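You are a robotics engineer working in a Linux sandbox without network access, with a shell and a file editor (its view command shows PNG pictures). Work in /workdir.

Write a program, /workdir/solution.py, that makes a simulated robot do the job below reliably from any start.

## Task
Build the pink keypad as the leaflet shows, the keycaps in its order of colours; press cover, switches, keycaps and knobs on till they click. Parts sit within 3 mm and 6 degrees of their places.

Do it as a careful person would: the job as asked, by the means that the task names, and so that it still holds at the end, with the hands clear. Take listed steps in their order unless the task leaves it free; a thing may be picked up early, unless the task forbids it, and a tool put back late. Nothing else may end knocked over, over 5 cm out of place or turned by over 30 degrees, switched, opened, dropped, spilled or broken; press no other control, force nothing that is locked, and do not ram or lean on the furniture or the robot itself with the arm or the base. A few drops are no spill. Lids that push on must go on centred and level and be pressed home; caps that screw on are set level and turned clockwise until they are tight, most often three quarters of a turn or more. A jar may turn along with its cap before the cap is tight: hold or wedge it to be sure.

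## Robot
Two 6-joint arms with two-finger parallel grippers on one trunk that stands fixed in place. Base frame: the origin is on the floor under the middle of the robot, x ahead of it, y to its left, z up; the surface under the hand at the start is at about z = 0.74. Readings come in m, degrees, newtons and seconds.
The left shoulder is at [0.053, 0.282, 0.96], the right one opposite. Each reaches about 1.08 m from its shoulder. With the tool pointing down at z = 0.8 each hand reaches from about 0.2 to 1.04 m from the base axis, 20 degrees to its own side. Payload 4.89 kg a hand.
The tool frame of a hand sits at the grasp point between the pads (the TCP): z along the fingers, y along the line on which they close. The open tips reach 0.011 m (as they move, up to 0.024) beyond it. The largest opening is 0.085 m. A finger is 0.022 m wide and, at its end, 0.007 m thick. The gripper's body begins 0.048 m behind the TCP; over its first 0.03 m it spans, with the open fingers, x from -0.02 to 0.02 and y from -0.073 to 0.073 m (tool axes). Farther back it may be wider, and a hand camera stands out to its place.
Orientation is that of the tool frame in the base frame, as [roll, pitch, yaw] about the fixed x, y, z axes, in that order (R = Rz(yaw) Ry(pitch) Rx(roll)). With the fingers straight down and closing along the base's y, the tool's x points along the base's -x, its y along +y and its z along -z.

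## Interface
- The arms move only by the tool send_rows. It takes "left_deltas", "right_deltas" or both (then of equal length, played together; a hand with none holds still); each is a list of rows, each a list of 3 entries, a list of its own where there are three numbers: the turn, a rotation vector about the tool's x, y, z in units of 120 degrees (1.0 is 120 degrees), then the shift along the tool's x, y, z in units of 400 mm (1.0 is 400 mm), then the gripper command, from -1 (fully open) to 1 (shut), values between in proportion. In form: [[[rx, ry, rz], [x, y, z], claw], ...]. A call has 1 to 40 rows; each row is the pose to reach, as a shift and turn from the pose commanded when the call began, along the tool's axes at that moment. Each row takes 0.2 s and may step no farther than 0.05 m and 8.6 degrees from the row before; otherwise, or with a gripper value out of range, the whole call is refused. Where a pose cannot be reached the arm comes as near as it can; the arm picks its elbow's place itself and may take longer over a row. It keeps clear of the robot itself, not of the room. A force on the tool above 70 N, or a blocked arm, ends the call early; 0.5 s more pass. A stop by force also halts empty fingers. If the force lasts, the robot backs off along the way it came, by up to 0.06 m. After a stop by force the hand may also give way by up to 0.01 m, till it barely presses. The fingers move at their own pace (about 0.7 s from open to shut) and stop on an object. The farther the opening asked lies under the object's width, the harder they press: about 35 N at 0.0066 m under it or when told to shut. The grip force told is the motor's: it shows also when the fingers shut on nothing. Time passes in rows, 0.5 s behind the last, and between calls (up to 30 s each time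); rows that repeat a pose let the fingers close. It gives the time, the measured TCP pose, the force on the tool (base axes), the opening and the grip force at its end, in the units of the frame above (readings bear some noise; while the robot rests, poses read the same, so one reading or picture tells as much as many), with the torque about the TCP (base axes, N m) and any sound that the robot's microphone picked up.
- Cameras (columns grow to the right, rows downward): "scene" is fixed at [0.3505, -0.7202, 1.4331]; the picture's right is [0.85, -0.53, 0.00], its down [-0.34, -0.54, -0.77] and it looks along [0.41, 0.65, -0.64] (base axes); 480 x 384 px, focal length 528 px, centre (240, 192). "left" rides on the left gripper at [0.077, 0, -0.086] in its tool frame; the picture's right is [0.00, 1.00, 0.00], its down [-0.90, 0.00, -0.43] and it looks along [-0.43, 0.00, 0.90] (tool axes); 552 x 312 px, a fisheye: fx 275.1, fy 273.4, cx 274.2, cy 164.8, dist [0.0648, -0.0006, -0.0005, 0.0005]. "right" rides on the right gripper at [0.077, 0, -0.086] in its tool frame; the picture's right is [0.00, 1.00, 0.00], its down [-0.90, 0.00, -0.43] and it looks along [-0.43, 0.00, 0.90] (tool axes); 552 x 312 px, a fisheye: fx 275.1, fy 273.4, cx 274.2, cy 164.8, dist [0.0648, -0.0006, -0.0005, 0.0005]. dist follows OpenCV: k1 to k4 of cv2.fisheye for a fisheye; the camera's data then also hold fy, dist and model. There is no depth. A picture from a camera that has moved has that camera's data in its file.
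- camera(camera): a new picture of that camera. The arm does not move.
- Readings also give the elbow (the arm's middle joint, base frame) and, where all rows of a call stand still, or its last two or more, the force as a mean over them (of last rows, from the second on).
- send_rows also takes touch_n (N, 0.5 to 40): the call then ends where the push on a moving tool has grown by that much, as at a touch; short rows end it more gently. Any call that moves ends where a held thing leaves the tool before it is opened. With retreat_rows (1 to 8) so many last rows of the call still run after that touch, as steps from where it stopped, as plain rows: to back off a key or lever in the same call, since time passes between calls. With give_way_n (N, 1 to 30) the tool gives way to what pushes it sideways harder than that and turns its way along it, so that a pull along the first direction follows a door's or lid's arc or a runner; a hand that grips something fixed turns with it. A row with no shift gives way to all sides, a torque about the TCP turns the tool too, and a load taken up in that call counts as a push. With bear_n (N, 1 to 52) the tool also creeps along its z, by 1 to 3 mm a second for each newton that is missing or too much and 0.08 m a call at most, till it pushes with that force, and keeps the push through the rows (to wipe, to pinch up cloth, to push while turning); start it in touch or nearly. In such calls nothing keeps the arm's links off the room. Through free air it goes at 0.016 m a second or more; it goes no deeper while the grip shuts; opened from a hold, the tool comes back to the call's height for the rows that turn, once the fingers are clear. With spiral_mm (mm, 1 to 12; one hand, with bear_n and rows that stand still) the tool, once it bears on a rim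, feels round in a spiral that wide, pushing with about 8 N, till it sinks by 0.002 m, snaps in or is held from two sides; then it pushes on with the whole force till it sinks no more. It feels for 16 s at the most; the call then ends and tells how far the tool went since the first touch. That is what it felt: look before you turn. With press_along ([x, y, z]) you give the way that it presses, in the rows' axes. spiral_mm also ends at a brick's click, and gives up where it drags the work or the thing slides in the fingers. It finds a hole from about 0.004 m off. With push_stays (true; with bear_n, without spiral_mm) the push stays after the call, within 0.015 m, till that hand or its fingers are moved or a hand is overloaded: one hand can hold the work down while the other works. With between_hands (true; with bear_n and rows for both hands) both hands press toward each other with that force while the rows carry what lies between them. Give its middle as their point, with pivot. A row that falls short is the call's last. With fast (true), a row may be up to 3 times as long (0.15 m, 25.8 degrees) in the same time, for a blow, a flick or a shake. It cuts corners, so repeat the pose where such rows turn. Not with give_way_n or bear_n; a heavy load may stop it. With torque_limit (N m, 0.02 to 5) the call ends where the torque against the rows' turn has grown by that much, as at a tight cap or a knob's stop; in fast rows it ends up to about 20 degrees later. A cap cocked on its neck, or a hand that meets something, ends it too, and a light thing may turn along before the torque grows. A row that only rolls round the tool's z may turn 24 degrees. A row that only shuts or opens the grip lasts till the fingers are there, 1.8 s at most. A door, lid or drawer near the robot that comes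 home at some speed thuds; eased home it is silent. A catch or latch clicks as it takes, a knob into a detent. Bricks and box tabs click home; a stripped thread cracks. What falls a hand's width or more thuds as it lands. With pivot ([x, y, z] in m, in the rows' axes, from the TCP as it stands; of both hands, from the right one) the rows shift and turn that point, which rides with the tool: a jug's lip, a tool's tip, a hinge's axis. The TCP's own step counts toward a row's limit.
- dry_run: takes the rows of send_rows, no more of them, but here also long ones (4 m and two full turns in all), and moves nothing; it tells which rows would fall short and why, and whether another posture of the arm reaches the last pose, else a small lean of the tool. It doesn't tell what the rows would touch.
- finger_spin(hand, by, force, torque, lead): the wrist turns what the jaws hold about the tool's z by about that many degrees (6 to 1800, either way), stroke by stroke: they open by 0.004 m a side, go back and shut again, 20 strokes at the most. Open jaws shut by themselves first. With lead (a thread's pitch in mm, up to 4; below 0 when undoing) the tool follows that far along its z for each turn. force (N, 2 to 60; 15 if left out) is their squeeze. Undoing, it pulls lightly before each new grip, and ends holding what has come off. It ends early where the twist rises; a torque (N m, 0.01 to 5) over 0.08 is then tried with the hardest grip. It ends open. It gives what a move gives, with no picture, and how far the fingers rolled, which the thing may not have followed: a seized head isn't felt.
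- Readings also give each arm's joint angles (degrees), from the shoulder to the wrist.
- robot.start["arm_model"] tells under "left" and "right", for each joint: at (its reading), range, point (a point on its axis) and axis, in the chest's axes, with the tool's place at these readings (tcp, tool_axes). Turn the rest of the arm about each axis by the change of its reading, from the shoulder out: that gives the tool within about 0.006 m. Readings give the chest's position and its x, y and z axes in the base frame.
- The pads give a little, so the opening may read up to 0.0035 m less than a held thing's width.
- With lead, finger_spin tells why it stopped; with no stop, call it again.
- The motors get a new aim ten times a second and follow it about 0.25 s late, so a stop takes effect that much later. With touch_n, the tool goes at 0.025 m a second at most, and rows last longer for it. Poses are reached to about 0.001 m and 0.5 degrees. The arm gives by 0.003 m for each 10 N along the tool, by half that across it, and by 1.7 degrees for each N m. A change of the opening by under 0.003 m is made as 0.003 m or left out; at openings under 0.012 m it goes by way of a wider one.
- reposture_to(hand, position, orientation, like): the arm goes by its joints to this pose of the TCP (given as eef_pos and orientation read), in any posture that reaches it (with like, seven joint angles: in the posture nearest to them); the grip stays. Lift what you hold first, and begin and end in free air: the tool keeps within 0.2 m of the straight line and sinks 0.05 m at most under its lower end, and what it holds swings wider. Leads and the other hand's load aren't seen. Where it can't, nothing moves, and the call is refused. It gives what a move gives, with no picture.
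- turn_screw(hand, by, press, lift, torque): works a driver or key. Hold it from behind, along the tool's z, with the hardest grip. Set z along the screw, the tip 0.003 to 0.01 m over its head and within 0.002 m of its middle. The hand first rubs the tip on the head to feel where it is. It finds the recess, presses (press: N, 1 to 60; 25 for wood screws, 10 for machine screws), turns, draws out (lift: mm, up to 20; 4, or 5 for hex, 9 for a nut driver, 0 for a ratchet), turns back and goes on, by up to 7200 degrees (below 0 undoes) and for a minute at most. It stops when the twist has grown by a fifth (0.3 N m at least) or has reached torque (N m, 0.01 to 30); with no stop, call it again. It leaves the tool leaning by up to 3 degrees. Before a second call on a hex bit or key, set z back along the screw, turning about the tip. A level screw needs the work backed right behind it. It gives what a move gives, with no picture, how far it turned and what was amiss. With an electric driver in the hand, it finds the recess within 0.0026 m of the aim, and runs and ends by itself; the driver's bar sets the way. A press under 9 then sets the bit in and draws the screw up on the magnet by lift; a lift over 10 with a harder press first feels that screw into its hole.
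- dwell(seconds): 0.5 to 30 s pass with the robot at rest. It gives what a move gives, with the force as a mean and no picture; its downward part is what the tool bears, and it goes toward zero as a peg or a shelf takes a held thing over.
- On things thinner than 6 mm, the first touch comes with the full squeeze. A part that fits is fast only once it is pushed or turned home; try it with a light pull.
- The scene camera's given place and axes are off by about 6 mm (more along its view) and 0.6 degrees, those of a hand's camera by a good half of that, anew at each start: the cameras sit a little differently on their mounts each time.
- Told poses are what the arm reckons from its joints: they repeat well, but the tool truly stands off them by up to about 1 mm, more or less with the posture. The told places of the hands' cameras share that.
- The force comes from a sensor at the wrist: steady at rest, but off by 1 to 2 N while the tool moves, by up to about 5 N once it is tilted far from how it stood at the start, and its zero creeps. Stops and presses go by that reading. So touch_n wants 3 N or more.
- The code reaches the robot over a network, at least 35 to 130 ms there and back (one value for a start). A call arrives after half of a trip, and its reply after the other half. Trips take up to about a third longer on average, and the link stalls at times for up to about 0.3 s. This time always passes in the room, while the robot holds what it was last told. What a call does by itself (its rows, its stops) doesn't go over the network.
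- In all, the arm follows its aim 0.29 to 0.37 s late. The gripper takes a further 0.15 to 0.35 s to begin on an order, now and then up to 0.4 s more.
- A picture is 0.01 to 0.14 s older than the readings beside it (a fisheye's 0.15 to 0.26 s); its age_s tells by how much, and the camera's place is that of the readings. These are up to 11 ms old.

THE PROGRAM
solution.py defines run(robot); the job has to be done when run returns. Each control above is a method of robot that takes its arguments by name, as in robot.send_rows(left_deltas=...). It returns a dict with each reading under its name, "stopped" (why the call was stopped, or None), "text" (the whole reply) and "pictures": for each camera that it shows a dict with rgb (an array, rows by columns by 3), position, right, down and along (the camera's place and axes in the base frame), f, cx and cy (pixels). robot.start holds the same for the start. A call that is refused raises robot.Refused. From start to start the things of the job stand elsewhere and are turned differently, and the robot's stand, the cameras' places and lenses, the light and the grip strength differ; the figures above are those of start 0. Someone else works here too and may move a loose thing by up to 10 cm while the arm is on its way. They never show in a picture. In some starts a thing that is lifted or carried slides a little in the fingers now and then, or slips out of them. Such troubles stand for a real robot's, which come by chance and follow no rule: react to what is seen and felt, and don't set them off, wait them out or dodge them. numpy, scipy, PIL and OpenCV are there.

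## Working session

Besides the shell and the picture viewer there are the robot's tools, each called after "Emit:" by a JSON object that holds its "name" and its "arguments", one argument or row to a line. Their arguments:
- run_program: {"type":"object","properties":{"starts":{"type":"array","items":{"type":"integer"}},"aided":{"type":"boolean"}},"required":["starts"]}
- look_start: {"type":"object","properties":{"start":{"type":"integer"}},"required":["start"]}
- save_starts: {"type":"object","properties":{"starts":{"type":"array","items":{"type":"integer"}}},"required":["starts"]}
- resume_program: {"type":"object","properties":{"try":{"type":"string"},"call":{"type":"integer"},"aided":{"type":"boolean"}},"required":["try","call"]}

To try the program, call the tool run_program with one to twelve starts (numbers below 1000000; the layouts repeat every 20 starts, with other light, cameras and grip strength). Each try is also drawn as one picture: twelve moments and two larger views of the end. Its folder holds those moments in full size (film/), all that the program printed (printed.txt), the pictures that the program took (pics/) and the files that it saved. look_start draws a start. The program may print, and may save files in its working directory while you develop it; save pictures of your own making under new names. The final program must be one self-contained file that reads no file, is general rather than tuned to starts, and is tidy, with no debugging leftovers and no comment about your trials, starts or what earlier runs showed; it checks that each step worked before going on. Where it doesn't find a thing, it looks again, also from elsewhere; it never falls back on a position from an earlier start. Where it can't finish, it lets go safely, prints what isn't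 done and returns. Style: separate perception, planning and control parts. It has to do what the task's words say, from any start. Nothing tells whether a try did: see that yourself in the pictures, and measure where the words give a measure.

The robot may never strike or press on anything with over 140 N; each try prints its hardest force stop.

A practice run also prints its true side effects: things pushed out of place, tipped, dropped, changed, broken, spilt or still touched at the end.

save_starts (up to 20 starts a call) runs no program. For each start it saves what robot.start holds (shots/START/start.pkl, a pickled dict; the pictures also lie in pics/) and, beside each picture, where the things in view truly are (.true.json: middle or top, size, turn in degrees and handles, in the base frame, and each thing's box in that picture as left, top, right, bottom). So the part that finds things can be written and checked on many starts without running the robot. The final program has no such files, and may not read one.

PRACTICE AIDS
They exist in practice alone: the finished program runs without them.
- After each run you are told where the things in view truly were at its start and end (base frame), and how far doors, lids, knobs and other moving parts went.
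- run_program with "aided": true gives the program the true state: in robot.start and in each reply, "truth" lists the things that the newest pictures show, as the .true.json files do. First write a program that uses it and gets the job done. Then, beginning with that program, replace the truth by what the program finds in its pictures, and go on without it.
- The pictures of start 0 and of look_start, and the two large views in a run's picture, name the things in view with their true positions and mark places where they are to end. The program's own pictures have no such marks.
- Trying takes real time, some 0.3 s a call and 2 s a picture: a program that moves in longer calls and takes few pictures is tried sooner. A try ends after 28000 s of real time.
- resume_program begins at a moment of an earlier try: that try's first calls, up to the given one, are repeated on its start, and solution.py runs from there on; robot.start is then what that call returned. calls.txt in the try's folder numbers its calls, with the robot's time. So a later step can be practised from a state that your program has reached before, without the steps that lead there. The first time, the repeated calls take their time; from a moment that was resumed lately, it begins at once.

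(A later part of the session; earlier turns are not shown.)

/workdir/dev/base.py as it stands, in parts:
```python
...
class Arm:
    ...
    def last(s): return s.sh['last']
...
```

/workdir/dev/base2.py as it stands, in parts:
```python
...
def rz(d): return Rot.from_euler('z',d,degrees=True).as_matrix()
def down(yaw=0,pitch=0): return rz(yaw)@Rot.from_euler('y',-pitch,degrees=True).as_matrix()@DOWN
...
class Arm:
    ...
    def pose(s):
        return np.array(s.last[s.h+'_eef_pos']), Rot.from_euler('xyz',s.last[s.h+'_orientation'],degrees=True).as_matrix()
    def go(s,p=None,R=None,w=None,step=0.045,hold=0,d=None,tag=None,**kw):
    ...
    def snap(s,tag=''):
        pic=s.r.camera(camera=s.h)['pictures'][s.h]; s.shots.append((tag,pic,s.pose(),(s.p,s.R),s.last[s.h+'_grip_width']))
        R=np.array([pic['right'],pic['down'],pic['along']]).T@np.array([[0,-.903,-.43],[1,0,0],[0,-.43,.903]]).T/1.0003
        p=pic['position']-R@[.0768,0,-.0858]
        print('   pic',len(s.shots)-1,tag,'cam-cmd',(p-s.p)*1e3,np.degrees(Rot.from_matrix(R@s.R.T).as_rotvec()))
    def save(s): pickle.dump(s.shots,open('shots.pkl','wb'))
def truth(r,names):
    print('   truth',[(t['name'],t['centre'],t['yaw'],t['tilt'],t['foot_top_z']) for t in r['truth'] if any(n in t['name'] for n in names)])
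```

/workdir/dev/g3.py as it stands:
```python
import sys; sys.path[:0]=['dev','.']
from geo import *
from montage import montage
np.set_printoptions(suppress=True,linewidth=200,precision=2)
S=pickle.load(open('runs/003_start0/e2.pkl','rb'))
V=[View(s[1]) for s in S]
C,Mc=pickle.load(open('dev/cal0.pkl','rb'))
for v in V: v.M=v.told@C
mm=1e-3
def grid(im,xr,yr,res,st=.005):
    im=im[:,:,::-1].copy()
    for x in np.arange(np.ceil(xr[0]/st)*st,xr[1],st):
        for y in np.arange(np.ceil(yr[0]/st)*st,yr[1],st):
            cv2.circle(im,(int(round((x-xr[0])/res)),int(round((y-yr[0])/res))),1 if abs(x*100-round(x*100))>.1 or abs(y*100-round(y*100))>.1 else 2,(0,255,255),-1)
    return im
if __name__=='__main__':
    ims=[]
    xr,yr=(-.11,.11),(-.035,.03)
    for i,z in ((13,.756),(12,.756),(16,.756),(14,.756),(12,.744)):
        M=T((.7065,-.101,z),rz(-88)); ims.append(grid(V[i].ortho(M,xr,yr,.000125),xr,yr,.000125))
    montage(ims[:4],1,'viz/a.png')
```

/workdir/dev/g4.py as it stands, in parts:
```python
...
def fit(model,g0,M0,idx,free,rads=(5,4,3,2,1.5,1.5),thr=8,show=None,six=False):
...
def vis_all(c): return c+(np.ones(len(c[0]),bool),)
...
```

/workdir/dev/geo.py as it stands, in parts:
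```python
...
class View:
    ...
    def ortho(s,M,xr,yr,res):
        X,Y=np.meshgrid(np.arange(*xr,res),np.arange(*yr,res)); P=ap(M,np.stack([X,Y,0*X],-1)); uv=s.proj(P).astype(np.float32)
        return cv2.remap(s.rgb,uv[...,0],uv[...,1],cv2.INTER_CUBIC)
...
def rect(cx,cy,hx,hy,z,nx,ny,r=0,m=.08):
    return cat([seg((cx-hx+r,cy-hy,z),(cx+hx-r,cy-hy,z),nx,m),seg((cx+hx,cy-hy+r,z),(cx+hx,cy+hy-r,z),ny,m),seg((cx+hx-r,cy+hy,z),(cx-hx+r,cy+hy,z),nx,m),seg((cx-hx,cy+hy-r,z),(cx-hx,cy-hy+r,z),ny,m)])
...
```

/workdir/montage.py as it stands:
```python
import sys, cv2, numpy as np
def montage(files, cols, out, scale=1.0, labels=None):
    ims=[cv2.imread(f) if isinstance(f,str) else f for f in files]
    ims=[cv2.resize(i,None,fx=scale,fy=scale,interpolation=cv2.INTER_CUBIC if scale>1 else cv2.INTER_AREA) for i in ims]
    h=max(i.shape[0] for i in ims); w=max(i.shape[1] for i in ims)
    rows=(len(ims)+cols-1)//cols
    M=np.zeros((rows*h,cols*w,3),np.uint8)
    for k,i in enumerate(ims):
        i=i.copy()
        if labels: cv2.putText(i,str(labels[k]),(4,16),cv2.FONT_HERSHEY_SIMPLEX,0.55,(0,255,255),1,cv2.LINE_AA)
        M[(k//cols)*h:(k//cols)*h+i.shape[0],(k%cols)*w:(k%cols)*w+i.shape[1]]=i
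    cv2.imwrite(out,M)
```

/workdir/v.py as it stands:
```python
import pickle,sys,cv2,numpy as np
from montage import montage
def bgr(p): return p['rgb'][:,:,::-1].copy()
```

```bash
cd /workdir; d=$(ls -d runs/* | tail -1); echo $d; cut -c1-260 $d/printed.txt
```

```text
runs/004_start0
start t 4.2 [623.4 -99.6 800.1] err [-0.6  0.4  0.1] [-0.2 -0.   0.1] F [0.8, -0.2, 0.1] T [0.03, 0.11, 0.0] w 0.0851 0.1 | None []
   pic 0  cam-cmd [-0.11  0.57 -0.28] [-0.05 -0.    0.12]
hold t 6.0 [623.3 -99.8 799.9] err [-0.7  0.2 -0.1] [ 0.  -0.1  0. ] F [0.3, 0.4, 0.4] T [-0.05, 0.04, 0.01] w 0.0851 0.0 | None []
   pic 1  cam-cmd [-0.17  0.34  0.03] [ 0.02 -0.09  0.08]
(0.2, 0, 0) t 7.1 [623.3 -99.8 799.9] err [-0.9  0.2 -0.1] [ 0.  -0.1  0. ] F [0.3, 0.0, 0.6] T [-0.01, 0.04, 0.0] w 0.0851 0.0 | None []
   pic 2  cam-cmd [-0.37  0.34  0.03] [ 0.02 -0.09  0.09]
(0.2, 0, 0) t 8.2 [ 624.1 -100.4  800.1] err [-0.3 -0.4  0.1] [ 0.  -0.1  0. ] F [0.2, 0.4, 0.0] T [-0.06, 0.04, 0.0] w 0.0851 0.0 | None []
   pic 3  cam-cmd [ 0.61 -0.36  0.33] [ 0.02 -0.08  0.09]
(0.5, 0, 0) t 9.2 [624.6 -99.6 800. ] err [-0.3  0.4  0. ] [ 0.  -0.1  0. ] F [-0.3, 0.4, 0.2] T [-0.05, -0.04, -0.01] w 0.0851 0.1 | None []
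   pic 4  cam-cmd [0.32 0.54 0.03] [ 0.01 -0.09  0.09]
(-0.3, 0, 0) t 10.3 [624.6 -99.7 800.1] err [0.  0.3 0.1] [ 0.  -0.1  0. ] F [-0.3, 0.1, 0.3] T [-0.01, -0.04, 0.0] w 0.0851 0.1 | None []
   pic 5  cam-cmd [0.63 0.44 0.03] [ 0.02 -0.09  0.09]
(-0.6, 0, 0) t 11.4 [623.4 -99.9 800.1] err [-0.6  0.1  0.1] [ 0.  -0.1  0. ] F [-0.5, 0.4, 0.2] T [-0.04, -0.07, 0.0] w 0.0851 0.2 | None []
   pic 6  cam-cmd [-0.24  0.29  0.15] [ 0.03 -0.11  0.11]
(0, 0.3, 0) t 12.5 [623.4 -99.9 800. ] err [-0.6 -0.2  0. ] [ 0.  -0.1  0. ] F [-0.3, 0.5, 0.5] T [-0.06, -0.04, 0.0] w 0.0851 0.0 | None []
   pic 7  cam-cmd [-0.26 -0.02  0.04] [ 0.03 -0.1   0.11]
(0, -0.6, 0) t 13.6 [623.4 -99.9 800. ] err [-0.6  0.4  0. ] [ 0.  -0.1  0. ] F [-0.3, 0.3, 0.5] T [-0.03, -0.04, 0.0] w 0.0851 0.1 | None []
   pic 8  cam-cmd [-0.26  0.58  0.04] [ 0.03 -0.1   0.11]
(0, 0.3, 0) t 14.7 [623.4 -99.9 800. ] err [-0.6  0.1  0. ] [ 0.  -0.1  0. ] F [-0.4, 0.3, 0.3] T [-0.04, -0.06, 0.0] w 0.0851 0.0 | None []
   pic 9  cam-cmd [-0.26  0.28  0.04] [ 0.03 -0.1   0.1 ]
(20, 0, 0) t 15.9 [643.6 -99.8 800.2] err [-0.4  0.2  0.2] [ 0.  -0.1  0. ] F [0.0, -0.5, 0.4] T [0.07, 0.0, 0.01] w 0.0851 0.0 | None []
   pic 10  cam-cmd [0.3  0.37 0.61] [ 0.02 -0.07  0.1 ]
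(-20, 0, 0) t 16.9 [623.5 -99.8 800.1] err [-0.5  0.2  0.1] [ 0.  -0.2  0. ] F [0.3, -0.7, -0.3] T [0.11, 0.04, 0.01] w 0.0851 0.0 | None []
   pic 11  cam-cmd [0.09 0.45 0.39] [ 0.03 -0.13  0.07]
(0, 0, -20) t 18.1 [623.4 -99.8 779.9] err [-0.6  0.2 -0.1] [-0.1 -0.   0. ] F [-0.2, 0.3, -0.2] T [-0.05, -0.03, 0.0] w 0.0851 0.2 | None []
   pic 12  cam-cmd [ 0.27  0.47 -0.01] [ 0.03 -0.06  0.09]
(0, 0, 20) t 19.1 [623.7 -99.8 800.7] err [-0.3  0.2  0.7] [ 0.  -0.1  0. ] F [-0.9, 0.0, -1.6] T [0.0, -0.12, -0.01] w 0.0851 0.0 | None []
   pic 13  cam-cmd [0.28 0.35 0.5 ] [ 0.04 -0.13  0.07]
over t 21.8 [ 549.6 -279.5  790.4] err [-0.4  0.5  0.4] [-0.1 -0.1 -0. ] F [0.1, 0.5, 0.0] T [-0.07, 0.02, 0.01] w 0.0851 0.1 | None []
touch 0.085 t 24.1 [ 550.3 -279.5  766. ] err [ 0.3  0.5 26. ] [ 0.  -0.1  0. ] F [0.4, 0.5, -0.2] T [-0.03, 0.03, 0.0] w 0.0851 0.1 | stopped in row 8 (right hand): the force on the tool changed by as much as was asked; the commanded pose now lies on the row'
   rest t 25.4 [ 550.2 -279.5  766.1] err [-0.1  0.   0.1] [ 0.  -0.1  0. ] F [0.4, 0.0, -0.1] T [0.01, 0.03, -0.01] w 0.0851 0.4 | None []
   up t 26.3 [ 549.8 -279.3  771.3] err [-0.5  0.2  0.3] [-0.1 -0.1 -0. ] F [-0.4, 0.4, -0.1] T [-0.05, -0.04, 0.0] w 0.0851 0.1 | None []
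over t 28.1 [ 549.2 -280.3  790. ] err [-0.8 -0.3  0. ] [-0.1 -0.1 -0. ] F [-0.8, -0.2, 0.2] T [0.03, -0.1, 0.0] w 0.0503 0.0 | None []
touch 0.05 t 30.7 [ 549.8 -280.6  761.1] err [-0.2 -0.6 21.1] [0. 0. 0.] F [0.1, 0.3, 1.1] T [-0.01, 0.0, 0.01] w 0.05 0.1 | stopped in row 10 (right hand): the force on the tool changed by as much as was asked; the commanded pose now lies on the row's line, a
   rest t 32.0 [ 549.9 -280.6  761.1] err [0.1 0.  0. ] [-0.1 -0.1 -0. ] F [-0.4, -0.4, 0.4] T [0.06, -0.04, 0.01] w 0.0503 0.1 | None []
   up t 32.9 [ 549.9 -280.4  765.8] err [ 0.1  0.2 -0.3] [-0.1 -0.1 -0. ] F [-0.9, 0.6, -0.7] T [-0.08, -0.13, 0.0] w 0.0503 0.0 | None []
over t 34.6 [ 550.3 -279.6  790.1] err [0.3 0.4 0.1] [-0.1 -0.1 -0. ] F [-0.4, 0.3, 0.4] T [-0.05, -0.07, -0.01] w 0.0253 0.2 | None []
touch 0.025 t 37.1 [ 550.4 -279.5  764.1] err [ 0.4  0.5 24.1] [-0.1 -0.1 -0. ] F [-0.6, -0.5, 0.0] T [0.07, -0.08, 0.01] w 0.0253 0.0 | stopped in row 9 (right hand): the force on the tool changed by as much as was asked; the commanded pose now lies on the ro
   rest t 38.4 [ 550.4 -279.5  764.1] err [0. 0. 0.] [-0.1 -0.1 -0. ] F [-0.9, -0.4, 0.2] T [0.06, -0.13, 0.0] w 0.0253 0.0 | None []
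   up t 39.4 [ 550.  -279.5  768.4] err [-0.4  0.  -0.7] [-0.1 -0.1 -0. ] F [-0.3, 0.0, -0.5] T [0.0, -0.03, 0.0] w 0.0253 0.0 | None []
over t 41.1 [ 549.4 -280.4  790. ] err [-0.6 -0.4  0. ] [-0.1 -0.1 -0. ] F [-0.9, 0.0, 0.2] T [0.0, -0.12, 0.0] w 0.0 25.8 | None []
touch 0 t 43.6 [ 549.9 -280.4  764.4] err [-0.1 -0.4 24.4] [-0.1 -0.1 -0. ] F [-0.7, -0.1, 0.3] T [0.03, -0.1, 0.0] w 0.0 25.7 | stopped in row 9 (right hand): the force on the tool changed by as much as was asked; the commanded pose now lies on the row's line
   rest t 44.9 [ 549.9 -280.4  764.4] err [0. 0. 0.] [-0.1 -0.1 -0. ] F [-0.8, -0.2, 0.0] T [0.03, -0.11, 0.01] w 0.0 25.8 | None []
   up t 45.8 [ 549.8 -280.4  769.2] err [-0.1  0.  -0.2] [-0.1 -0.1 -0. ] F [-1.0, 0.0, -0.2] T [0.01, -0.14, 0.0] w 0.0 25.4 | None []
```

```bash
cd /workdir; cat >> dev/base2.py <<'E'
def tip(w): return (24.2-57+np.sqrt(57**2-(w*500-6)**2))*mm
BIAS=np.array([-.6,.15,0])*mm
def at(o,yaw,x=0,y=0): return np.array([o[0],o[1],0])+rz(yaw)@np.array([x,y,0])*mm+BIAS
def Z(z): return np.array([0,0,z])
def settle(A,p,R,tol=.3,n=5):
    A.go(p,R)
    for k in range(n):
        e=(p-A.pose()[0])/mm
        if np.hypot(*e[:2])<tol: break
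        A.go(d=e*.7*[1,1,0])
    print('   settled',k,e)
def pick(A,xy,yaw,w,ztip,open_by=.012,tag=''):
    A.go(A.p*[1,1,0]+Z(.82)); A.go(xy+Z(.82),down(yaw),w=w+open_by); settle(A,xy+Z(ztip+tip(w)),down(yaw)); A.snap(tag+' before')
    A.go(w=0,hold=4,tag=tag+' grip'); A.snap(tag+' grip'); A.go(d=(0,0,40),tag=tag+' lifted'); A.snap(tag+' lifted')
CASE=at((.7068,-.101),-88,.05,.82)-BIAS; CY=-88.03
E
sed -i 's/|'"'"',r\[.stopped.\],\[l for/|'"'"',[l[:110] for/' dev/base2.py
cat > dev/e4.py <<'E'
def run(robot):
    A=Arm(robot,'right'); L=Arm(robot,'left')
    L.go([0.45,0.45,1.0])
    try:
        pick(A,at((.728,-.279),-3,1.19,.32),-3.4,.0175,.7445,tag='bat')
        A.go(at(CASE,CY)+Z(.81),down(CY)); settle(A,at(CASE,CY)+Z(.7445+.0048+tip(.0175)+.008),down(CY)); A.snap('bat over')
        A.go(d=(0,0,-11),touch_n=4,step=.002,tag='bat down'); A.snap()
        A.go(w=.024,hold=3,tag='open'); A.go(d=(0,0,40),tag='up'); A.snap(); truth(A.last,['batt','case'])
        B=at((.5315,.0333),-145,-.31,.45)-BIAS
        xy=at(B,-145.06)
        A.go(xy+Z(.81),down(-55.06),w=.046); settle(A,xy+Z(.745+tip(.04)),down(-55.06)); 
        A.go(d=(0,0,-8),touch_n=3,step=.002,tag='table'); A.go(d=(0,0,.9),tag='up a bit'); A.snap()
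        A.go(w=0,hold=4,tag='grip'); A.snap(); A.go(d=(0,0,10),tag='lift'); A.snap();  truth(A.last,['board'])
        if A.last['right_grip_width']>.03:
            A.go(d=(0,0,35)); A.go(at(CASE,CY)+Z(.81),down(CY+90)); settle(A,at(CASE,CY)+Z(.7565+tip(.04)+.007),down(CY+90)); A.snap('board over')
            A.go(d=(0,0,-10),touch_n=4,step=.002,tag='board down'); A.snap()
            A.go(w=.046,hold=3,tag='open'); A.go(d=(0,0,40),tag='up'); A.snap(); truth(A.last,['batt','case','board'])
    finally:
        A.save()
E
cat dev/base2.py dev/e4.py > solution.py
cat > last.sh <<'E'
d=$(ls -d /workdir/runs/* | tail -1); echo $d; cut -c1-${1:-260} $d/printed.txt
E
chmod +x last.sh
```

```text
(no output)
```

Emit:
{"name": "run_program", "arguments": {
  "starts": [0],
  "aided": true
}}

```text
start 0: the program ran to its end; ended at 36 s after 34 calls; force stops 0; side effects: none; picture: runs/005_start0/film.png
truly, at the start (base frame, m): keypad case middle [0.704, -0.101, 0.75], turned -88.0 degrees; keypad battery middle [0.728, -0.279, 0.745], turned -3.0 degrees; keypad board middle [0.531, 0.033, 0.75], turned -145.0 degrees; keypad cover middle [0.62, -0.1, 0.746], turned -90.0 degrees; key switch middle [0.655, 0.107, 0.748], turned 141.0 degrees; white keycap middle [0.505, -0.113, 0.745], turned 86.0 degrees; key switch middle [0.706, 0.045, 0.748], turned 89.0 degrees; yellow keycap middle [0.547, -0.111, 0.745], turned 161.0 degrees; key switch middle [0.672, 0.063, 0.748], turned -24.0 degrees; teal keycap middle [0.931, -0.373, 0.745], turned -1.0 degrees; key switch middle [0.829, 0.213, 0.748], turned -95.0 degrees; purple keycap middle [0.682, -0.336, 0.745], turned 155.0 degrees; key switch middle [0.768, -0.027, 0.748], turned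 -71.0 degrees; red keycap middle [0.555, -0.066, 0.745], turned 157.0 degrees; key switch middle [0.752, 0.071, 0.748], turned -104.0 degrees; green keycap middle [0.779, -0.212, 0.745], turned 73.0 degrees
truly, at the end (base frame, m): keypad case middle [0.704, -0.101, 0.75], turned -88.0 degrees; keypad battery middle [0.707, -0.1, 0.753], turned -88.0 degrees; keypad board middle [0.532, 0.034, 0.75], turned -145.0 degrees; keypad cover middle [0.62, -0.1, 0.746], turned -90.0 degrees; key switch middle [0.655, 0.107, 0.748], turned 141.0 degrees; white keycap middle [0.505, -0.113, 0.745], turned 86.0 degrees; key switch middle [0.706, 0.045, 0.748], turned 89.0 degrees; yellow keycap middle [0.547, -0.111, 0.745], turned 161.0 degrees; key switch middle [0.672, 0.063, 0.748], turned -24.0 degrees; teal keycap middle [0.931, -0.373, 0.745], turned -1.0 degrees; key switch middle [0.829, 0.213, 0.748], turned -95.0 degrees; purple keycap middle [0.682, -0.336, 0.745], turned 155.0 degrees; key switch middle [0.768, -0.027, 0.748], turned -71.0 degrees; red keycap middle [0.555, -0.066, 0.745], turned 157.0 degrees; key switch middle [0.752, 0.071, 0.748], turned -104.0 degrees; green keycap middle [0.779, -0.212, 0.745], turned 73.0 degrees
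   settled 4 [ 0.51 -0.29  0.33]
   pic 0 bat before cam-cmd [-0.04  0.86 -0.15] [-0.17  0.03  0.32]
bat grip t 13.6 [ 729.1 -278.9  768.6] err [ 0.13 -0.05 -0.03] [-0.2   0.01  0.3 ] F [0.0, -0.8, 0.1] T [0.11, -0.02, 0.0] w 0.0181 34.5 | []
   pic 1 bat grip cam-cmd [ 0.96  0.18 -0.16] [-0.18  0.04  0.34]
bat lifted t 14.7 [ 728.7 -278.4  808.2] err [-0.27  0.45 -0.43] [0.01 0.1  0.3 ] F [-0.3, 0.0, -1.2] T [0.01, -0.03, 0.0] w 0.0181 35.1 | []
   pic 2 bat lifted cam-cmd [0.22 0.57 0.  ] [0.07 0.06 0.35]
   settled 0 [ 0.12 -0.07 -0.67]
   pic 3 bat over cam-cmd [0.53 0.12 0.48] [-0.01  0.04 -0.09]
bat down t 20.2 [ 706.8 -100.7  778.6] err [-0.22  0.17  8.17] [-0.    0.   -0.17] F [-0.3, 0.1, 0.9] T [-0.01, -0.03, 0.01] w 0.0181 34.8 | ['stopped in row 4 (right hand): the force on the tool changed by as much as was asked; the commanded pose now l']
   pic 4  cam-cmd [ 0.77 -0.26  0.13] [-0.02  0.06 -0.07]
open t 22.3 [ 706.8 -100.7  778.6] err [0. 0. 0.] [ 0.   -0.   -0.07] F [-0.3, 0.3, -0.2] T [-0.05, -0.05, 0.01] w 0.0239 0.1 | []
up t 23.2 [ 706.7 -101.2  818.4] err [-0.1 -0.5 -0.2] [ 0.   -0.   -0.07] F [0.3, -0.4, -0.4] T [0.06, 0.05, 0.01] w 0.0239 0.0 | []
   pic 5  cam-cmd [ 0.44 -0.15  0.12] [ 0.    0.02 -0.05]
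   truth [('keypad case', [0.704, -0.101, 0.75], -88.0, 0, [0.74, 0.76]), ('keypad battery', [0.707, -0.1, 0.753], -88.0, 5, [0.745, 0.761])]
   settled 3 [-0.09  0.26 -0.15]
table t 30.8 [531.4  33.2 763.5] err [-0.18  0.1   4.05] [ 0.08  0.06 -0.14] F [-0.4, -0.5, 1.0] T [0.06, -0.06, 0.01] w 0.046 0.0 | ['stopped in row 5 (right hand): the force on the tool changed by as much as was asked; the commanded pose now l']
up a bit t 31.7 [531.4  33.  764.4] err [ 0.  -0.2  0. ] [ 0.08  0.06 -0.14] F [-0.6, -0.5, 0.7] T [0.06, -0.09, 0.0] w 0.046 0.1 | []
   pic 6  cam-cmd [ 0.58 -0.03  0.43] [ 0.11  0.09 -0.06]
grip t 34.4 [531.6  33.3 765.7] err [0.2 0.1 1.3] [ 0.08  0.06 -0.14] F [-1.4, 0.2, 4.0] T [-0.09, -0.16, 0.0] w 0.0 25.3 | []
   pic 7  cam-cmd [ 0.79 -0.01  1.26] [ 0.12  0.02 -0.06]
lift t 35.4 [531.3  33.1 774. ] err [-0.1 -0.1 -0.4] [ 0.08  0.06 -0.14] F [-0.7, 0.3, 0.2] T [-0.04, -0.09, -0.01] w 0.0 25.6 | ['stopped in row 1 (right hand): the held thing left the tool; the commanded pose is now the measured one']
   pic 8  cam-cmd [ 0.69  0.1  -0.09] [ 0.13  0.08 -0.07]
   truth [('keypad board', [0.532, 0.034, 0.75], -145.0, 0, [0.74, 0.76])]
```

```bash
cd /workdir; ./last.sh | head -20;  d=$(ls -d /workdir/runs/* | tail -1); python3 -c "
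from v import *
S=pickle.load(open('$d/shots.pkl','rb'))
montage([bgr(s[1]) for s in S],3,'viz/a.png',1,[str(i)+s[0] for i,s in enumerate(S)])
"
```

```text
/workdir/runs/005_start0
   settled 4 [ 0.51 -0.29  0.33]
   pic 0 bat before cam-cmd [-0.04  0.86 -0.15] [-0.17  0.03  0.32]
bat grip t 13.6 [ 729.1 -278.9  768.6] err [ 0.13 -0.05 -0.03] [-0.2   0.01  0.3 ] F [0.0, -0.8, 0.1] T [0.11, -0.02, 0.0] w 0.0181 34.5 | []
   pic 1 bat grip cam-cmd [ 0.96  0.18 -0.16] [-0.18  0.04  0.34]
bat lifted t 14.7 [ 728.7 -278.4  808.2] err [-0.27  0.45 -0.43] [0.01 0.1  0.3 ] F [-0.3, 0.0, -1.2] T [0.01, -0.03, 0.0] w 0.0181 35.1 | []
   pic 2 bat lifted cam-cmd [0.22 0.57 0.  ] [0.07 0.06 0.35]
   settled 0 [ 0.12 -0.07 -0.67]
   pic 3 bat over cam-cmd [0.53 0.12 0.48] [-0.01  0.04 -0.09]
bat down t 20.2 [ 706.8 -100.7  778.6] err [-0.22  0.17  8.17] [-0.    0.   -0.17] F [-0.3, 0.1, 0.9] T [-0.01, -0.03, 0.01] w 0.0181 34.8 | ['stopped in row 4 (right hand): the force on the tool changed by as much as was asked; the commanded pose now l']
   pic 4  cam-cmd [ 0.77 -0.26  0.13] [-0.02  0.06 -0.07]
open t 22.3 [ 706.8 -100.7  778.6] err [0. 0. 0.] [ 0.   -0.   -0.07] F [-0.3, 0.3, -0.2] T [-0.05, -0.05, 0.01] w 0.0239 0.1 | []
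up t 23.2 [ 706.7 -101.2  818.4] err [-0.1 -0.5 -0.2] [ 0.   -0.   -0.07] F [0.3, -0.4, -0.4] T [0.06, 0.05, 0.01] w 0.0239 0.0 | []
   pic 5  cam-cmd [ 0.44 -0.15  0.12] [ 0.    0.02 -0.05]
   truth [('keypad case', [0.704, -0.101, 0.75], -88.0, 0, [0.74, 0.76]), ('keypad battery', [0.707, -0.1, 0.753], -88.0, 5, [0.745, 0.761])]
   settled 3 [-0.09  0.26 -0.15]
table t 30.8 [531.4  33.2 763.5] err [-0.18  0.1   4.05] [ 0.08  0.06 -0.14] F [-0.4, -0.5, 1.0] T [0.06, -0.06, 0.01] w 0.046 0.0 | ['stopped in row 5 (right hand): the force on the tool changed by as much as was asked; the commanded pose now l']
up a bit t 31.7 [531.4  33.  764.4] err [ 0.  -0.2  0. ] [ 0.08  0.06 -0.14] F [-0.6, -0.5, 0.7] T [0.06, -0.09, 0.0] w 0.046 0.1 | []
   pic 6  cam-cmd [ 0.58 -0.03  0.43] [ 0.11  0.09 -0.06]
grip t 34.4 [531.6  33.3 765.7] err [0.2 0.1 1.3] [ 0.08  0.06 -0.14] F [-1.4, 0.2, 4.0] T [-0.09, -0.16, 0.0] w 0.0 25.3 | []
```

View /workdir/viz/a.png

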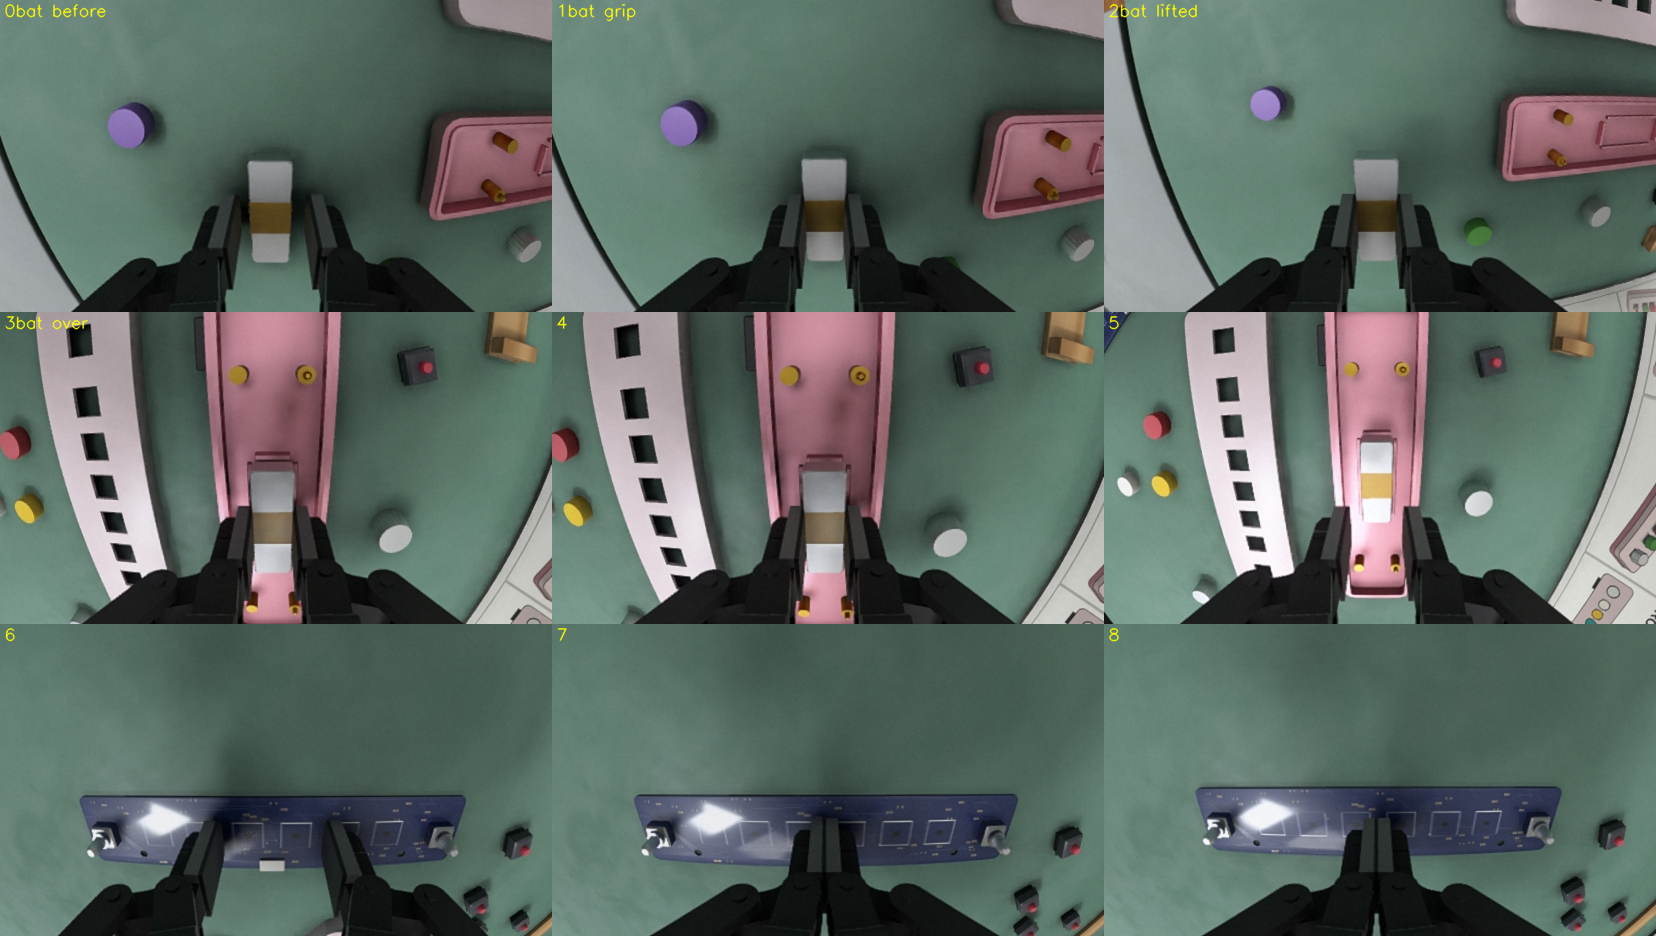

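```bash
cd /workdir; cat > dev/g6.py <<'E'
from g4 import *
import g4
S5=pickle.load(open('runs/005_start0/shots.pkl','rb'))
for s in S5:
    v=View(s[1]); v.M=v.told@C; V.append(v)
def bat(g,cam):
    return cat([vis_all(rect(0,0,g['x'],g['y'],g['z'],10,6,2,.05)),vis_all(seg((g['b'],-8,g['z']),(g['b'],8,g['z']),6)),vis_all(seg((-g['b'],-8,g['z']),(-g['b'],8,g['z']),6))])
g=dict(x=27.8,y=8.8,z=10.6,b=8.8)
M,b2=fit(bat,g,T((.729,-.279,.74),rz(-3)),[36,37,42,12,14,15,21],list(g),show=[42,36],rads=(3,2,1.5,1.5))
montage(b2,2,'viz/a.png')
def ribs(g,cam):
    return cat([vis_all(seg((k*g['x'],-6,g['z']),(k*g['x'],6,g['z']),6)) for k in(-1,1)]+[vis_all(seg((k*g['x2'],-6,g['z']),(k*g['x2'],6,g['z']),6)) for k in(-1,1)])
Mcase=T((.7068,-.101,.74),rz(-88))@T((.00005,.00082,0),rz(-.03))
xr,yr=(-.04,.04),(-.016,.016)
ims=[grid(V[i].ortho(Mcase@T((0,0,z)),xr,yr,.0001),xr,yr,.0001,.002) for i,z in ((13,.01),(14,.01),(21,.01),(21,.0075),(45,.01),(17,.01))]
montage(ims,2,'viz/a.png')
E
python3 dev/g6.py
```

```text
[ 0.43  0.09 -0.   -0.    0.   -0.34] {'x': 27.79, 'y': 9.02, 'z': 10.44, 'b': 8.65} 0.14 1.1
```

View /workdir/viz/a.png

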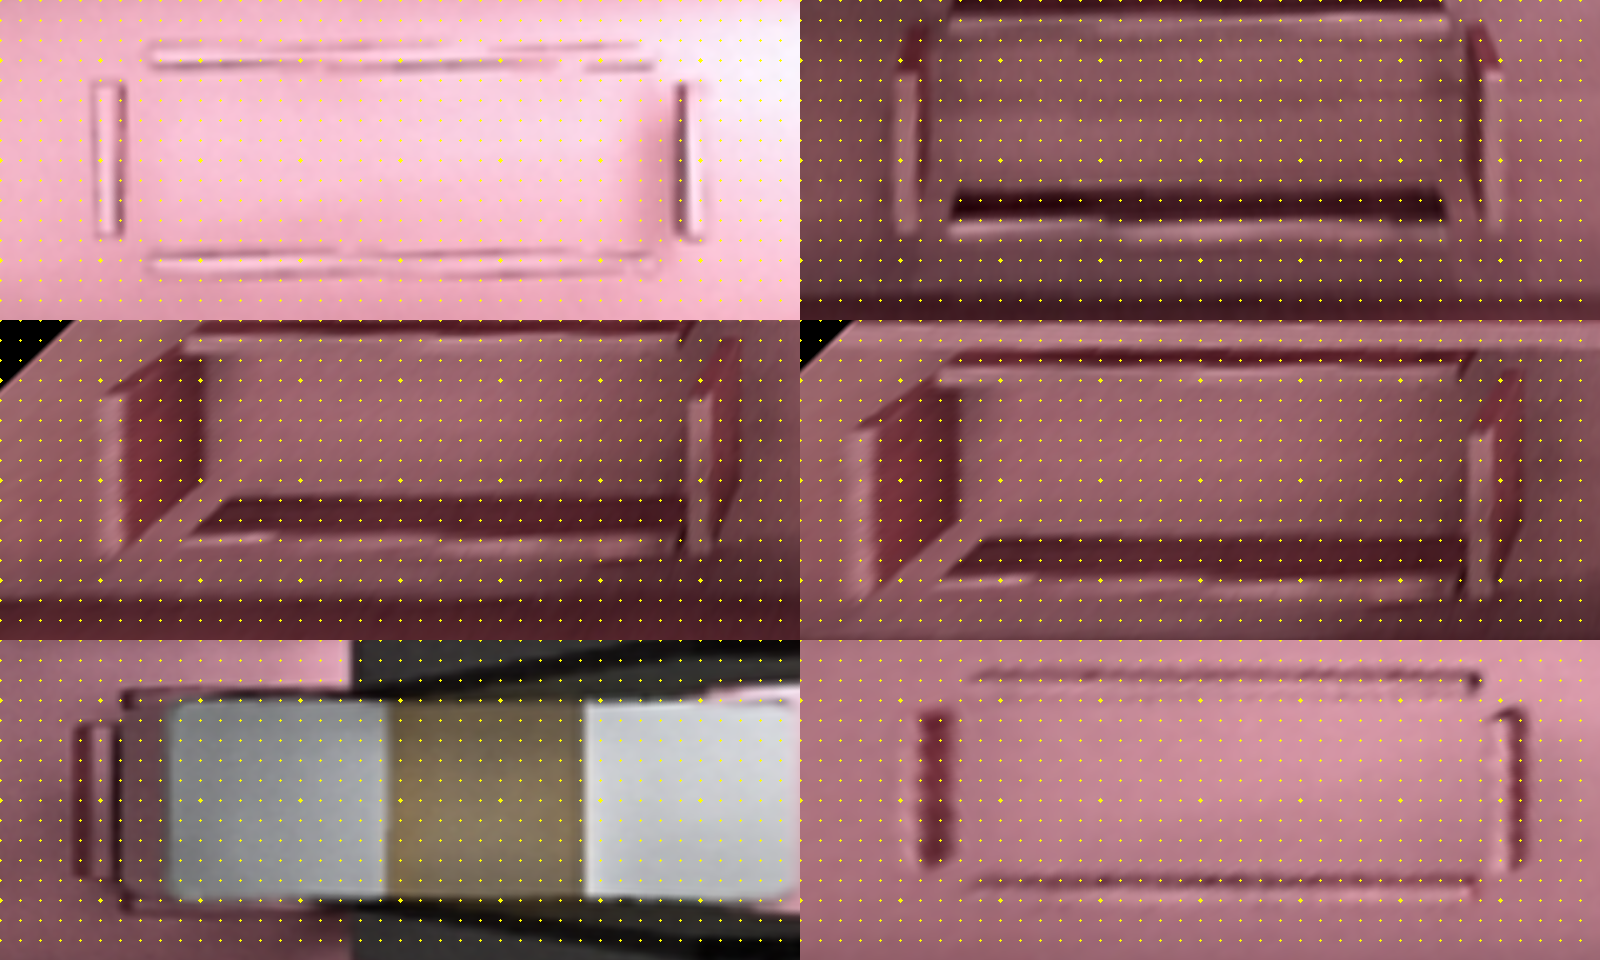

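```bash
cd /workdir; cat > dev/e4.py <<'E'
def run(robot):
    A=Arm(robot,'right'); L=Arm(robot,'left')
    L.go([0.45,0.45,1.0])
    try:
        pick(A,at((.729,-.279),-3,.43,.09),-3.34,.0175,.7445,tag='bat')
        A.go(at(CASE,CY)+Z(.81),down(CY)); settle(A,at(CASE,CY,.8,0)+Z(.7445+.0048+tip(.0175)+.008),down(CY)); A.snap('bat over')
        A.go(d=(0,0,-11),touch_n=4,step=.002,tag='bat down')
        A.go(hold=5,bear_n=8,spiral_mm=2,tag='spiral'); print(A.last['text'].split('\n')[0:2],A.last['text'].split('\n')[-2:]); A.snap()
        A.go(w=.024,hold=3,tag='open'); A.go(d=(0,0,40),tag='up'); A.snap(); truth(A.last,['batt','case'])
        B=at((.5315,.0333),-145,-.31,.45)-BIAS
        xy=at(B,-145.06,-25)
        A.go(xy+Z(.81),down(-145.06+180),w=.046); settle(A,xy+Z(.745+tip(.04)),down(-145.06+180)); 
        A.go(d=(0,0,-8),touch_n=3,step=.002,tag='table'); A.go(d=(0,0,.6),tag='up a bit'); A.snap()
        A.go(w=0.03,hold=4,tag='grip'); A.snap(); A.go(d=(0,0,10),tag='lift'); A.snap();  truth(A.last,['board'])
        if A.last['right_grip_width']>.033:
            A.go(d=(0,0,35)); A.go(at(CASE,CY,-25)+Z(.81),down(CY+180)); settle(A,at(CASE,CY,-25)+Z(.7565+tip(.04)+.007),down(CY+180)); A.snap('board over')
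            A.go(d=(0,0,-10),touch_n=4,step=.002,tag='board down'); A.snap()
            A.go(hold=5,bear_n=8,spiral_mm=2,tag='spiral'); A.snap()
            A.go(w=.046,hold=3,tag='open'); A.go(d=(0,0,40),tag='up'); A.snap(); truth(A.last,['batt','case','board'])
    finally:
        A.save()
E
sed -i 's/l\[:110\] for/l[:230].replace("the force on the tool changed by as much as was asked; the commanded pose now lies on the row","touch")[:200] for/' dev/base2.py
cat dev/base2.py dev/e4.py > solution.py
cat > shots.sh <<'E'
cd /workdir; d=$(ls -d /workdir/runs/* | tail -1); python3 -c "
from v import *
S=pickle.load(open('$d/shots.pkl','rb'))
I=range(len(S))[${1:-:}]
montage([bgr(S[i][1]) for i in I],3,'viz/a.png',1,[str(i)+S[i][0] for i in I])
"
E
chmod +x shots.sh
```

```text
(no output)
```

Emit:
{"name": "run_program", "arguments": {
  "starts": [0],
  "aided": true
}}

```text
start 0: the program ran to its end; ended at 58 s after 38 calls; force stops 0; side effects: none; picture: runs/006_start0/film.png
truly, at the start (base frame, m): keypad case middle [0.704, -0.101, 0.75], turned -88.0 degrees; keypad battery middle [0.728, -0.279, 0.745], turned -3.0 degrees; keypad board middle [0.531, 0.033, 0.75], turned -145.0 degrees; keypad cover middle [0.62, -0.1, 0.746], turned -90.0 degrees; key switch middle [0.655, 0.107, 0.748], turned 141.0 degrees; white keycap middle [0.505, -0.113, 0.745], turned 86.0 degrees; key switch middle [0.706, 0.045, 0.748], turned 89.0 degrees; yellow keycap middle [0.547, -0.111, 0.745], turned 161.0 degrees; key switch middle [0.672, 0.063, 0.748], turned -24.0 degrees; teal keycap middle [0.931, -0.373, 0.745], turned -1.0 degrees; key switch middle [0.829, 0.213, 0.748], turned -95.0 degrees; purple keycap middle [0.682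, -0.336, 0.745], turned 155.0 degrees; key switch middle [0.768, -0.027, 0.748], turned -71.0 degrees; red keycap middle [0.555, -0.066, 0.745], turned 157.0 degrees; key switch middle [0.752, 0.071, 0.748], turned -104.0 degrees; green keycap middle [0.779, -0.212, 0.745], turned 73.0 degrees
truly, at the end (base frame, m): keypad case middle [0.704, -0.101, 0.75], turned -88.0 degrees; keypad battery middle [0.706, -0.102, 0.75], turned -87.0 degrees; keypad board middle [0.534, 0.029, 0.75], turned -147.0 degrees; keypad cover middle [0.62, -0.1, 0.746], turned -90.0 degrees; key switch middle [0.655, 0.107, 0.748], turned 141.0 degrees; white keycap middle [0.505, -0.113, 0.745], turned 86.0 degrees; key switch middle [0.706, 0.045, 0.748], turned 89.0 degrees; yellow keycap middle [0.547, -0.111, 0.745], turned 161.0 degrees; key switch middle [0.672, 0.063, 0.748], turned -24.0 degrees; teal keycap middle [0.931, -0.373, 0.745], turned -1.0 degrees; key switch middle [0.829, 0.213, 0.748], turned -95.0 degrees; purple keycap middle [0.682, -0.336, 0.745], turned 155.0 degrees; key switch middle [0.768, -0.027, 0.748], turned -71.0 degrees; red keycap middle [0.555, -0.066, 0.745], turned 157.0 degrees; key switch middle [0.752, 0.071, 0.748], turned -104.0 degrees; green keycap middle [0.779, -0.212, 0.745], turned 73.0 degrees
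err [-0.18  0.48  0.07] [ 0.09 -0.11  0.14] F [-1.0, 0.2, 0.4] T [-0.03, -0.14, 0.0] w 0.0181 34.8 | []
   pic 1 bat grip cam-cmd [ 0.59  0.28 -0.05] [ 0.15 -0.06  0.19]
bat lifted t 14.8 [ 728.8 -278.6  808.3] err [-0.08 -0.02 -0.33] [ 0.09 -0.11  0.14] F [-0.7, 0.2, -0.2] T [-0.04, -0.1, 0.0] w 0.0181 35.3 | []
   pic 2 bat lifted cam-cmd [ 0.53  0.31 -0.  ] [ 0.16 -0.1   0.19]
   settled 4 [ 0.15  0.03 -0.07]
   pic 3 bat over cam-cmd [0.06 0.12 0.15] [ 0.03 -0.04  0.17]
bat down t 24.6 [ 707.1 -101.6  774. ] err [-0.58  0.41  3.57] [ 0.   -0.1   0.13] F [-0.2, -0.2, 0.3] T [0.03, -0.02, 0.0] w 0.0181 34.1 | ["stopped in row 6 (right hand): touch's line, as far along as the tool got"]
spiral t 41.9 [ 706.  -102.4  773.7] err [-1.1 -0.8 -0.3] [ 0.22 -0.59  0.73] F [3.5, 1.4, 7.3] T [-0.02, -0.16, -0.18] w 0.0181 35.0 | ['the right tool went since the first touch: [-0.0011, -0.0009, -0.0003]']
['time: 41.9', 'left_eef_pos: [0.4495, 0.45, 0.9999]'] ['chest position: [-0.0001, -0.0001, 0.96]', 'chest axes: [[1.0, 0.0, 0.0001], [0.0, 1.0, -0.0001], [-0.0001, 0.0001, 1.0]]']
   pic 4  cam-cmd [ 0.56 -0.17 -0.24] [ 0.28 -0.55  0.82]
open t 44.5 [ 705.9 -102.4  773.8] err [-0.1  0.   0.1] [ 0.22 -0.59  0.73] F [-0.8, -0.1, -0.7] T [0.02, -0.11, 0.0] w 0.0239 0.0 | []
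up t 45.4 [ 704.6 -103.1  809.5] err [-1.4 -0.7 -4.2] [0.1  0.   0.23] F [-0.6, 0.8, -0.1] T [-0.12, -0.07, 0.0] w 0.0239 0.1 | []
   pic 5  cam-cmd [-0.71 -0.48 -3.74] [0.1  0.1  0.29]
   truth [('keypad case', [0.704, -0.101, 0.75], -88.0, 0, [0.74, 0.76]), ('keypad battery', [0.706, -0.102, 0.75], -87.0, 0, [0.745, 0.756])]
   settled 2 [ 0.01 -0.12  3.55]
table t 53.6 [552.   48.3 762.2] err [-1.52 -0.16  2.75] [ 0.06 -0.08  0.16] F [-0.8, -0.1, 0.5] T [0.02, -0.11, 0.0] w 0.046 0.1 | ["stopped in row 3 (right hand): touch's line, as far along as the tool got"]
up a bit t 54.5 [552.   48.3 762.2] err [ 0.   0.  -0.6] [ 0.06 -0.08  0.16] F [-0.9, -0.1, 0.6] T [0.01, -0.11, 0.0] w 0.046 0.0 | []
   pic 6  cam-cmd [ 0.65 -0.14 -0.76] [ 0.14 -0.02  0.17]
grip t 57.0 [552.3  48.  765.2] err [ 0.3 -0.3  2.4] [ 0.03 -0.22  0.16] F [-1.0, 0.4, 6.1] T [-0.01, -0.27, 0.01] w 0.03 0.3 | []
   pic 7  cam-cmd [ 0.71 -0.18  2.29] [ 0.09 -0.28  0.2 ]
lift t 58.1 [552.1  47.9 772.3] err [ 0.1 -0.4 -0.5] [ 0.06 -0.08  0.16] F [-0.2, -0.9, 0.3] T [0.12, -0.02, 0.0] w 0.03 0.0 | []
   pic 8  cam-cmd [ 0.66 -0.14 -0.46] [ 0.14 -0.02  0.16]
   truth [('keypad board', [0.534, 0.029, 0.75], -147.0, 0, [0.74, 0.76])]
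```

```bash
cd /workdir; ./last.sh 500 | head -14; ./shots.sh 4:
```

```text
/workdir/runs/006_start0
   settled 4 [-0.47  1.02 -0.17]
   pic 0 bat before cam-cmd [ 0.58  0.28 -0.06] [ 0.15 -0.06  0.19]
bat grip t 13.8 [ 728.7 -278.1  768.7] err [-0.18  0.48  0.07] [ 0.09 -0.11  0.14] F [-1.0, 0.2, 0.4] T [-0.03, -0.14, 0.0] w 0.0181 34.8 | []
   pic 1 bat grip cam-cmd [ 0.59  0.28 -0.05] [ 0.15 -0.06  0.19]
bat lifted t 14.8 [ 728.8 -278.6  808.3] err [-0.08 -0.02 -0.33] [ 0.09 -0.11  0.14] F [-0.7, 0.2, -0.2] T [-0.04, -0.1, 0.0] w 0.0181 35.3 | []
   pic 2 bat lifted cam-cmd [ 0.53  0.31 -0.  ] [ 0.16 -0.1   0.19]
   settled 4 [ 0.15  0.03 -0.07]
   pic 3 bat over cam-cmd [0.06 0.12 0.15] [ 0.03 -0.04  0.17]
bat down t 24.6 [ 707.1 -101.6  774. ] err [-0.58  0.41  3.57] [ 0.   -0.1   0.13] F [-0.2, -0.2, 0.3] T [0.03, -0.02, 0.0] w 0.0181 34.1 | ["stopped in row 6 (right hand): touch's line, as far along as the tool got"]
spiral t 41.9 [ 706.  -102.4  773.7] err [-1.1 -0.8 -0.3] [ 0.22 -0.59  0.73] F [3.5, 1.4, 7.3] T [-0.02, -0.16, -0.18] w 0.0181 35.0 | ['the right tool went since the first touch: [-0.0011, -0.0009, -0.0003]']
['time: 41.9', 'left_eef_pos: [0.4495, 0.45, 0.9999]'] ['chest position: [-0.0001, -0.0001, 0.96]', 'chest axes: [[1.0, 0.0, 0.0001], [0.0, 1.0, -0.0001], [-0.0001, 0.0001, 1.0]]']
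   pic 4  cam-cmd [ 0.56 -0.17 -0.24] [ 0.28 -0.55  0.82]
open t 44.5 [ 705.9 -102.4  773.8] err [-0.1  0.   0.1] [ 0.22 -0.59  0.73] F [-0.8, -0.1, -0.7] T [0.02, -0.11, 0.0] w 0.0239 0.0 | []
```

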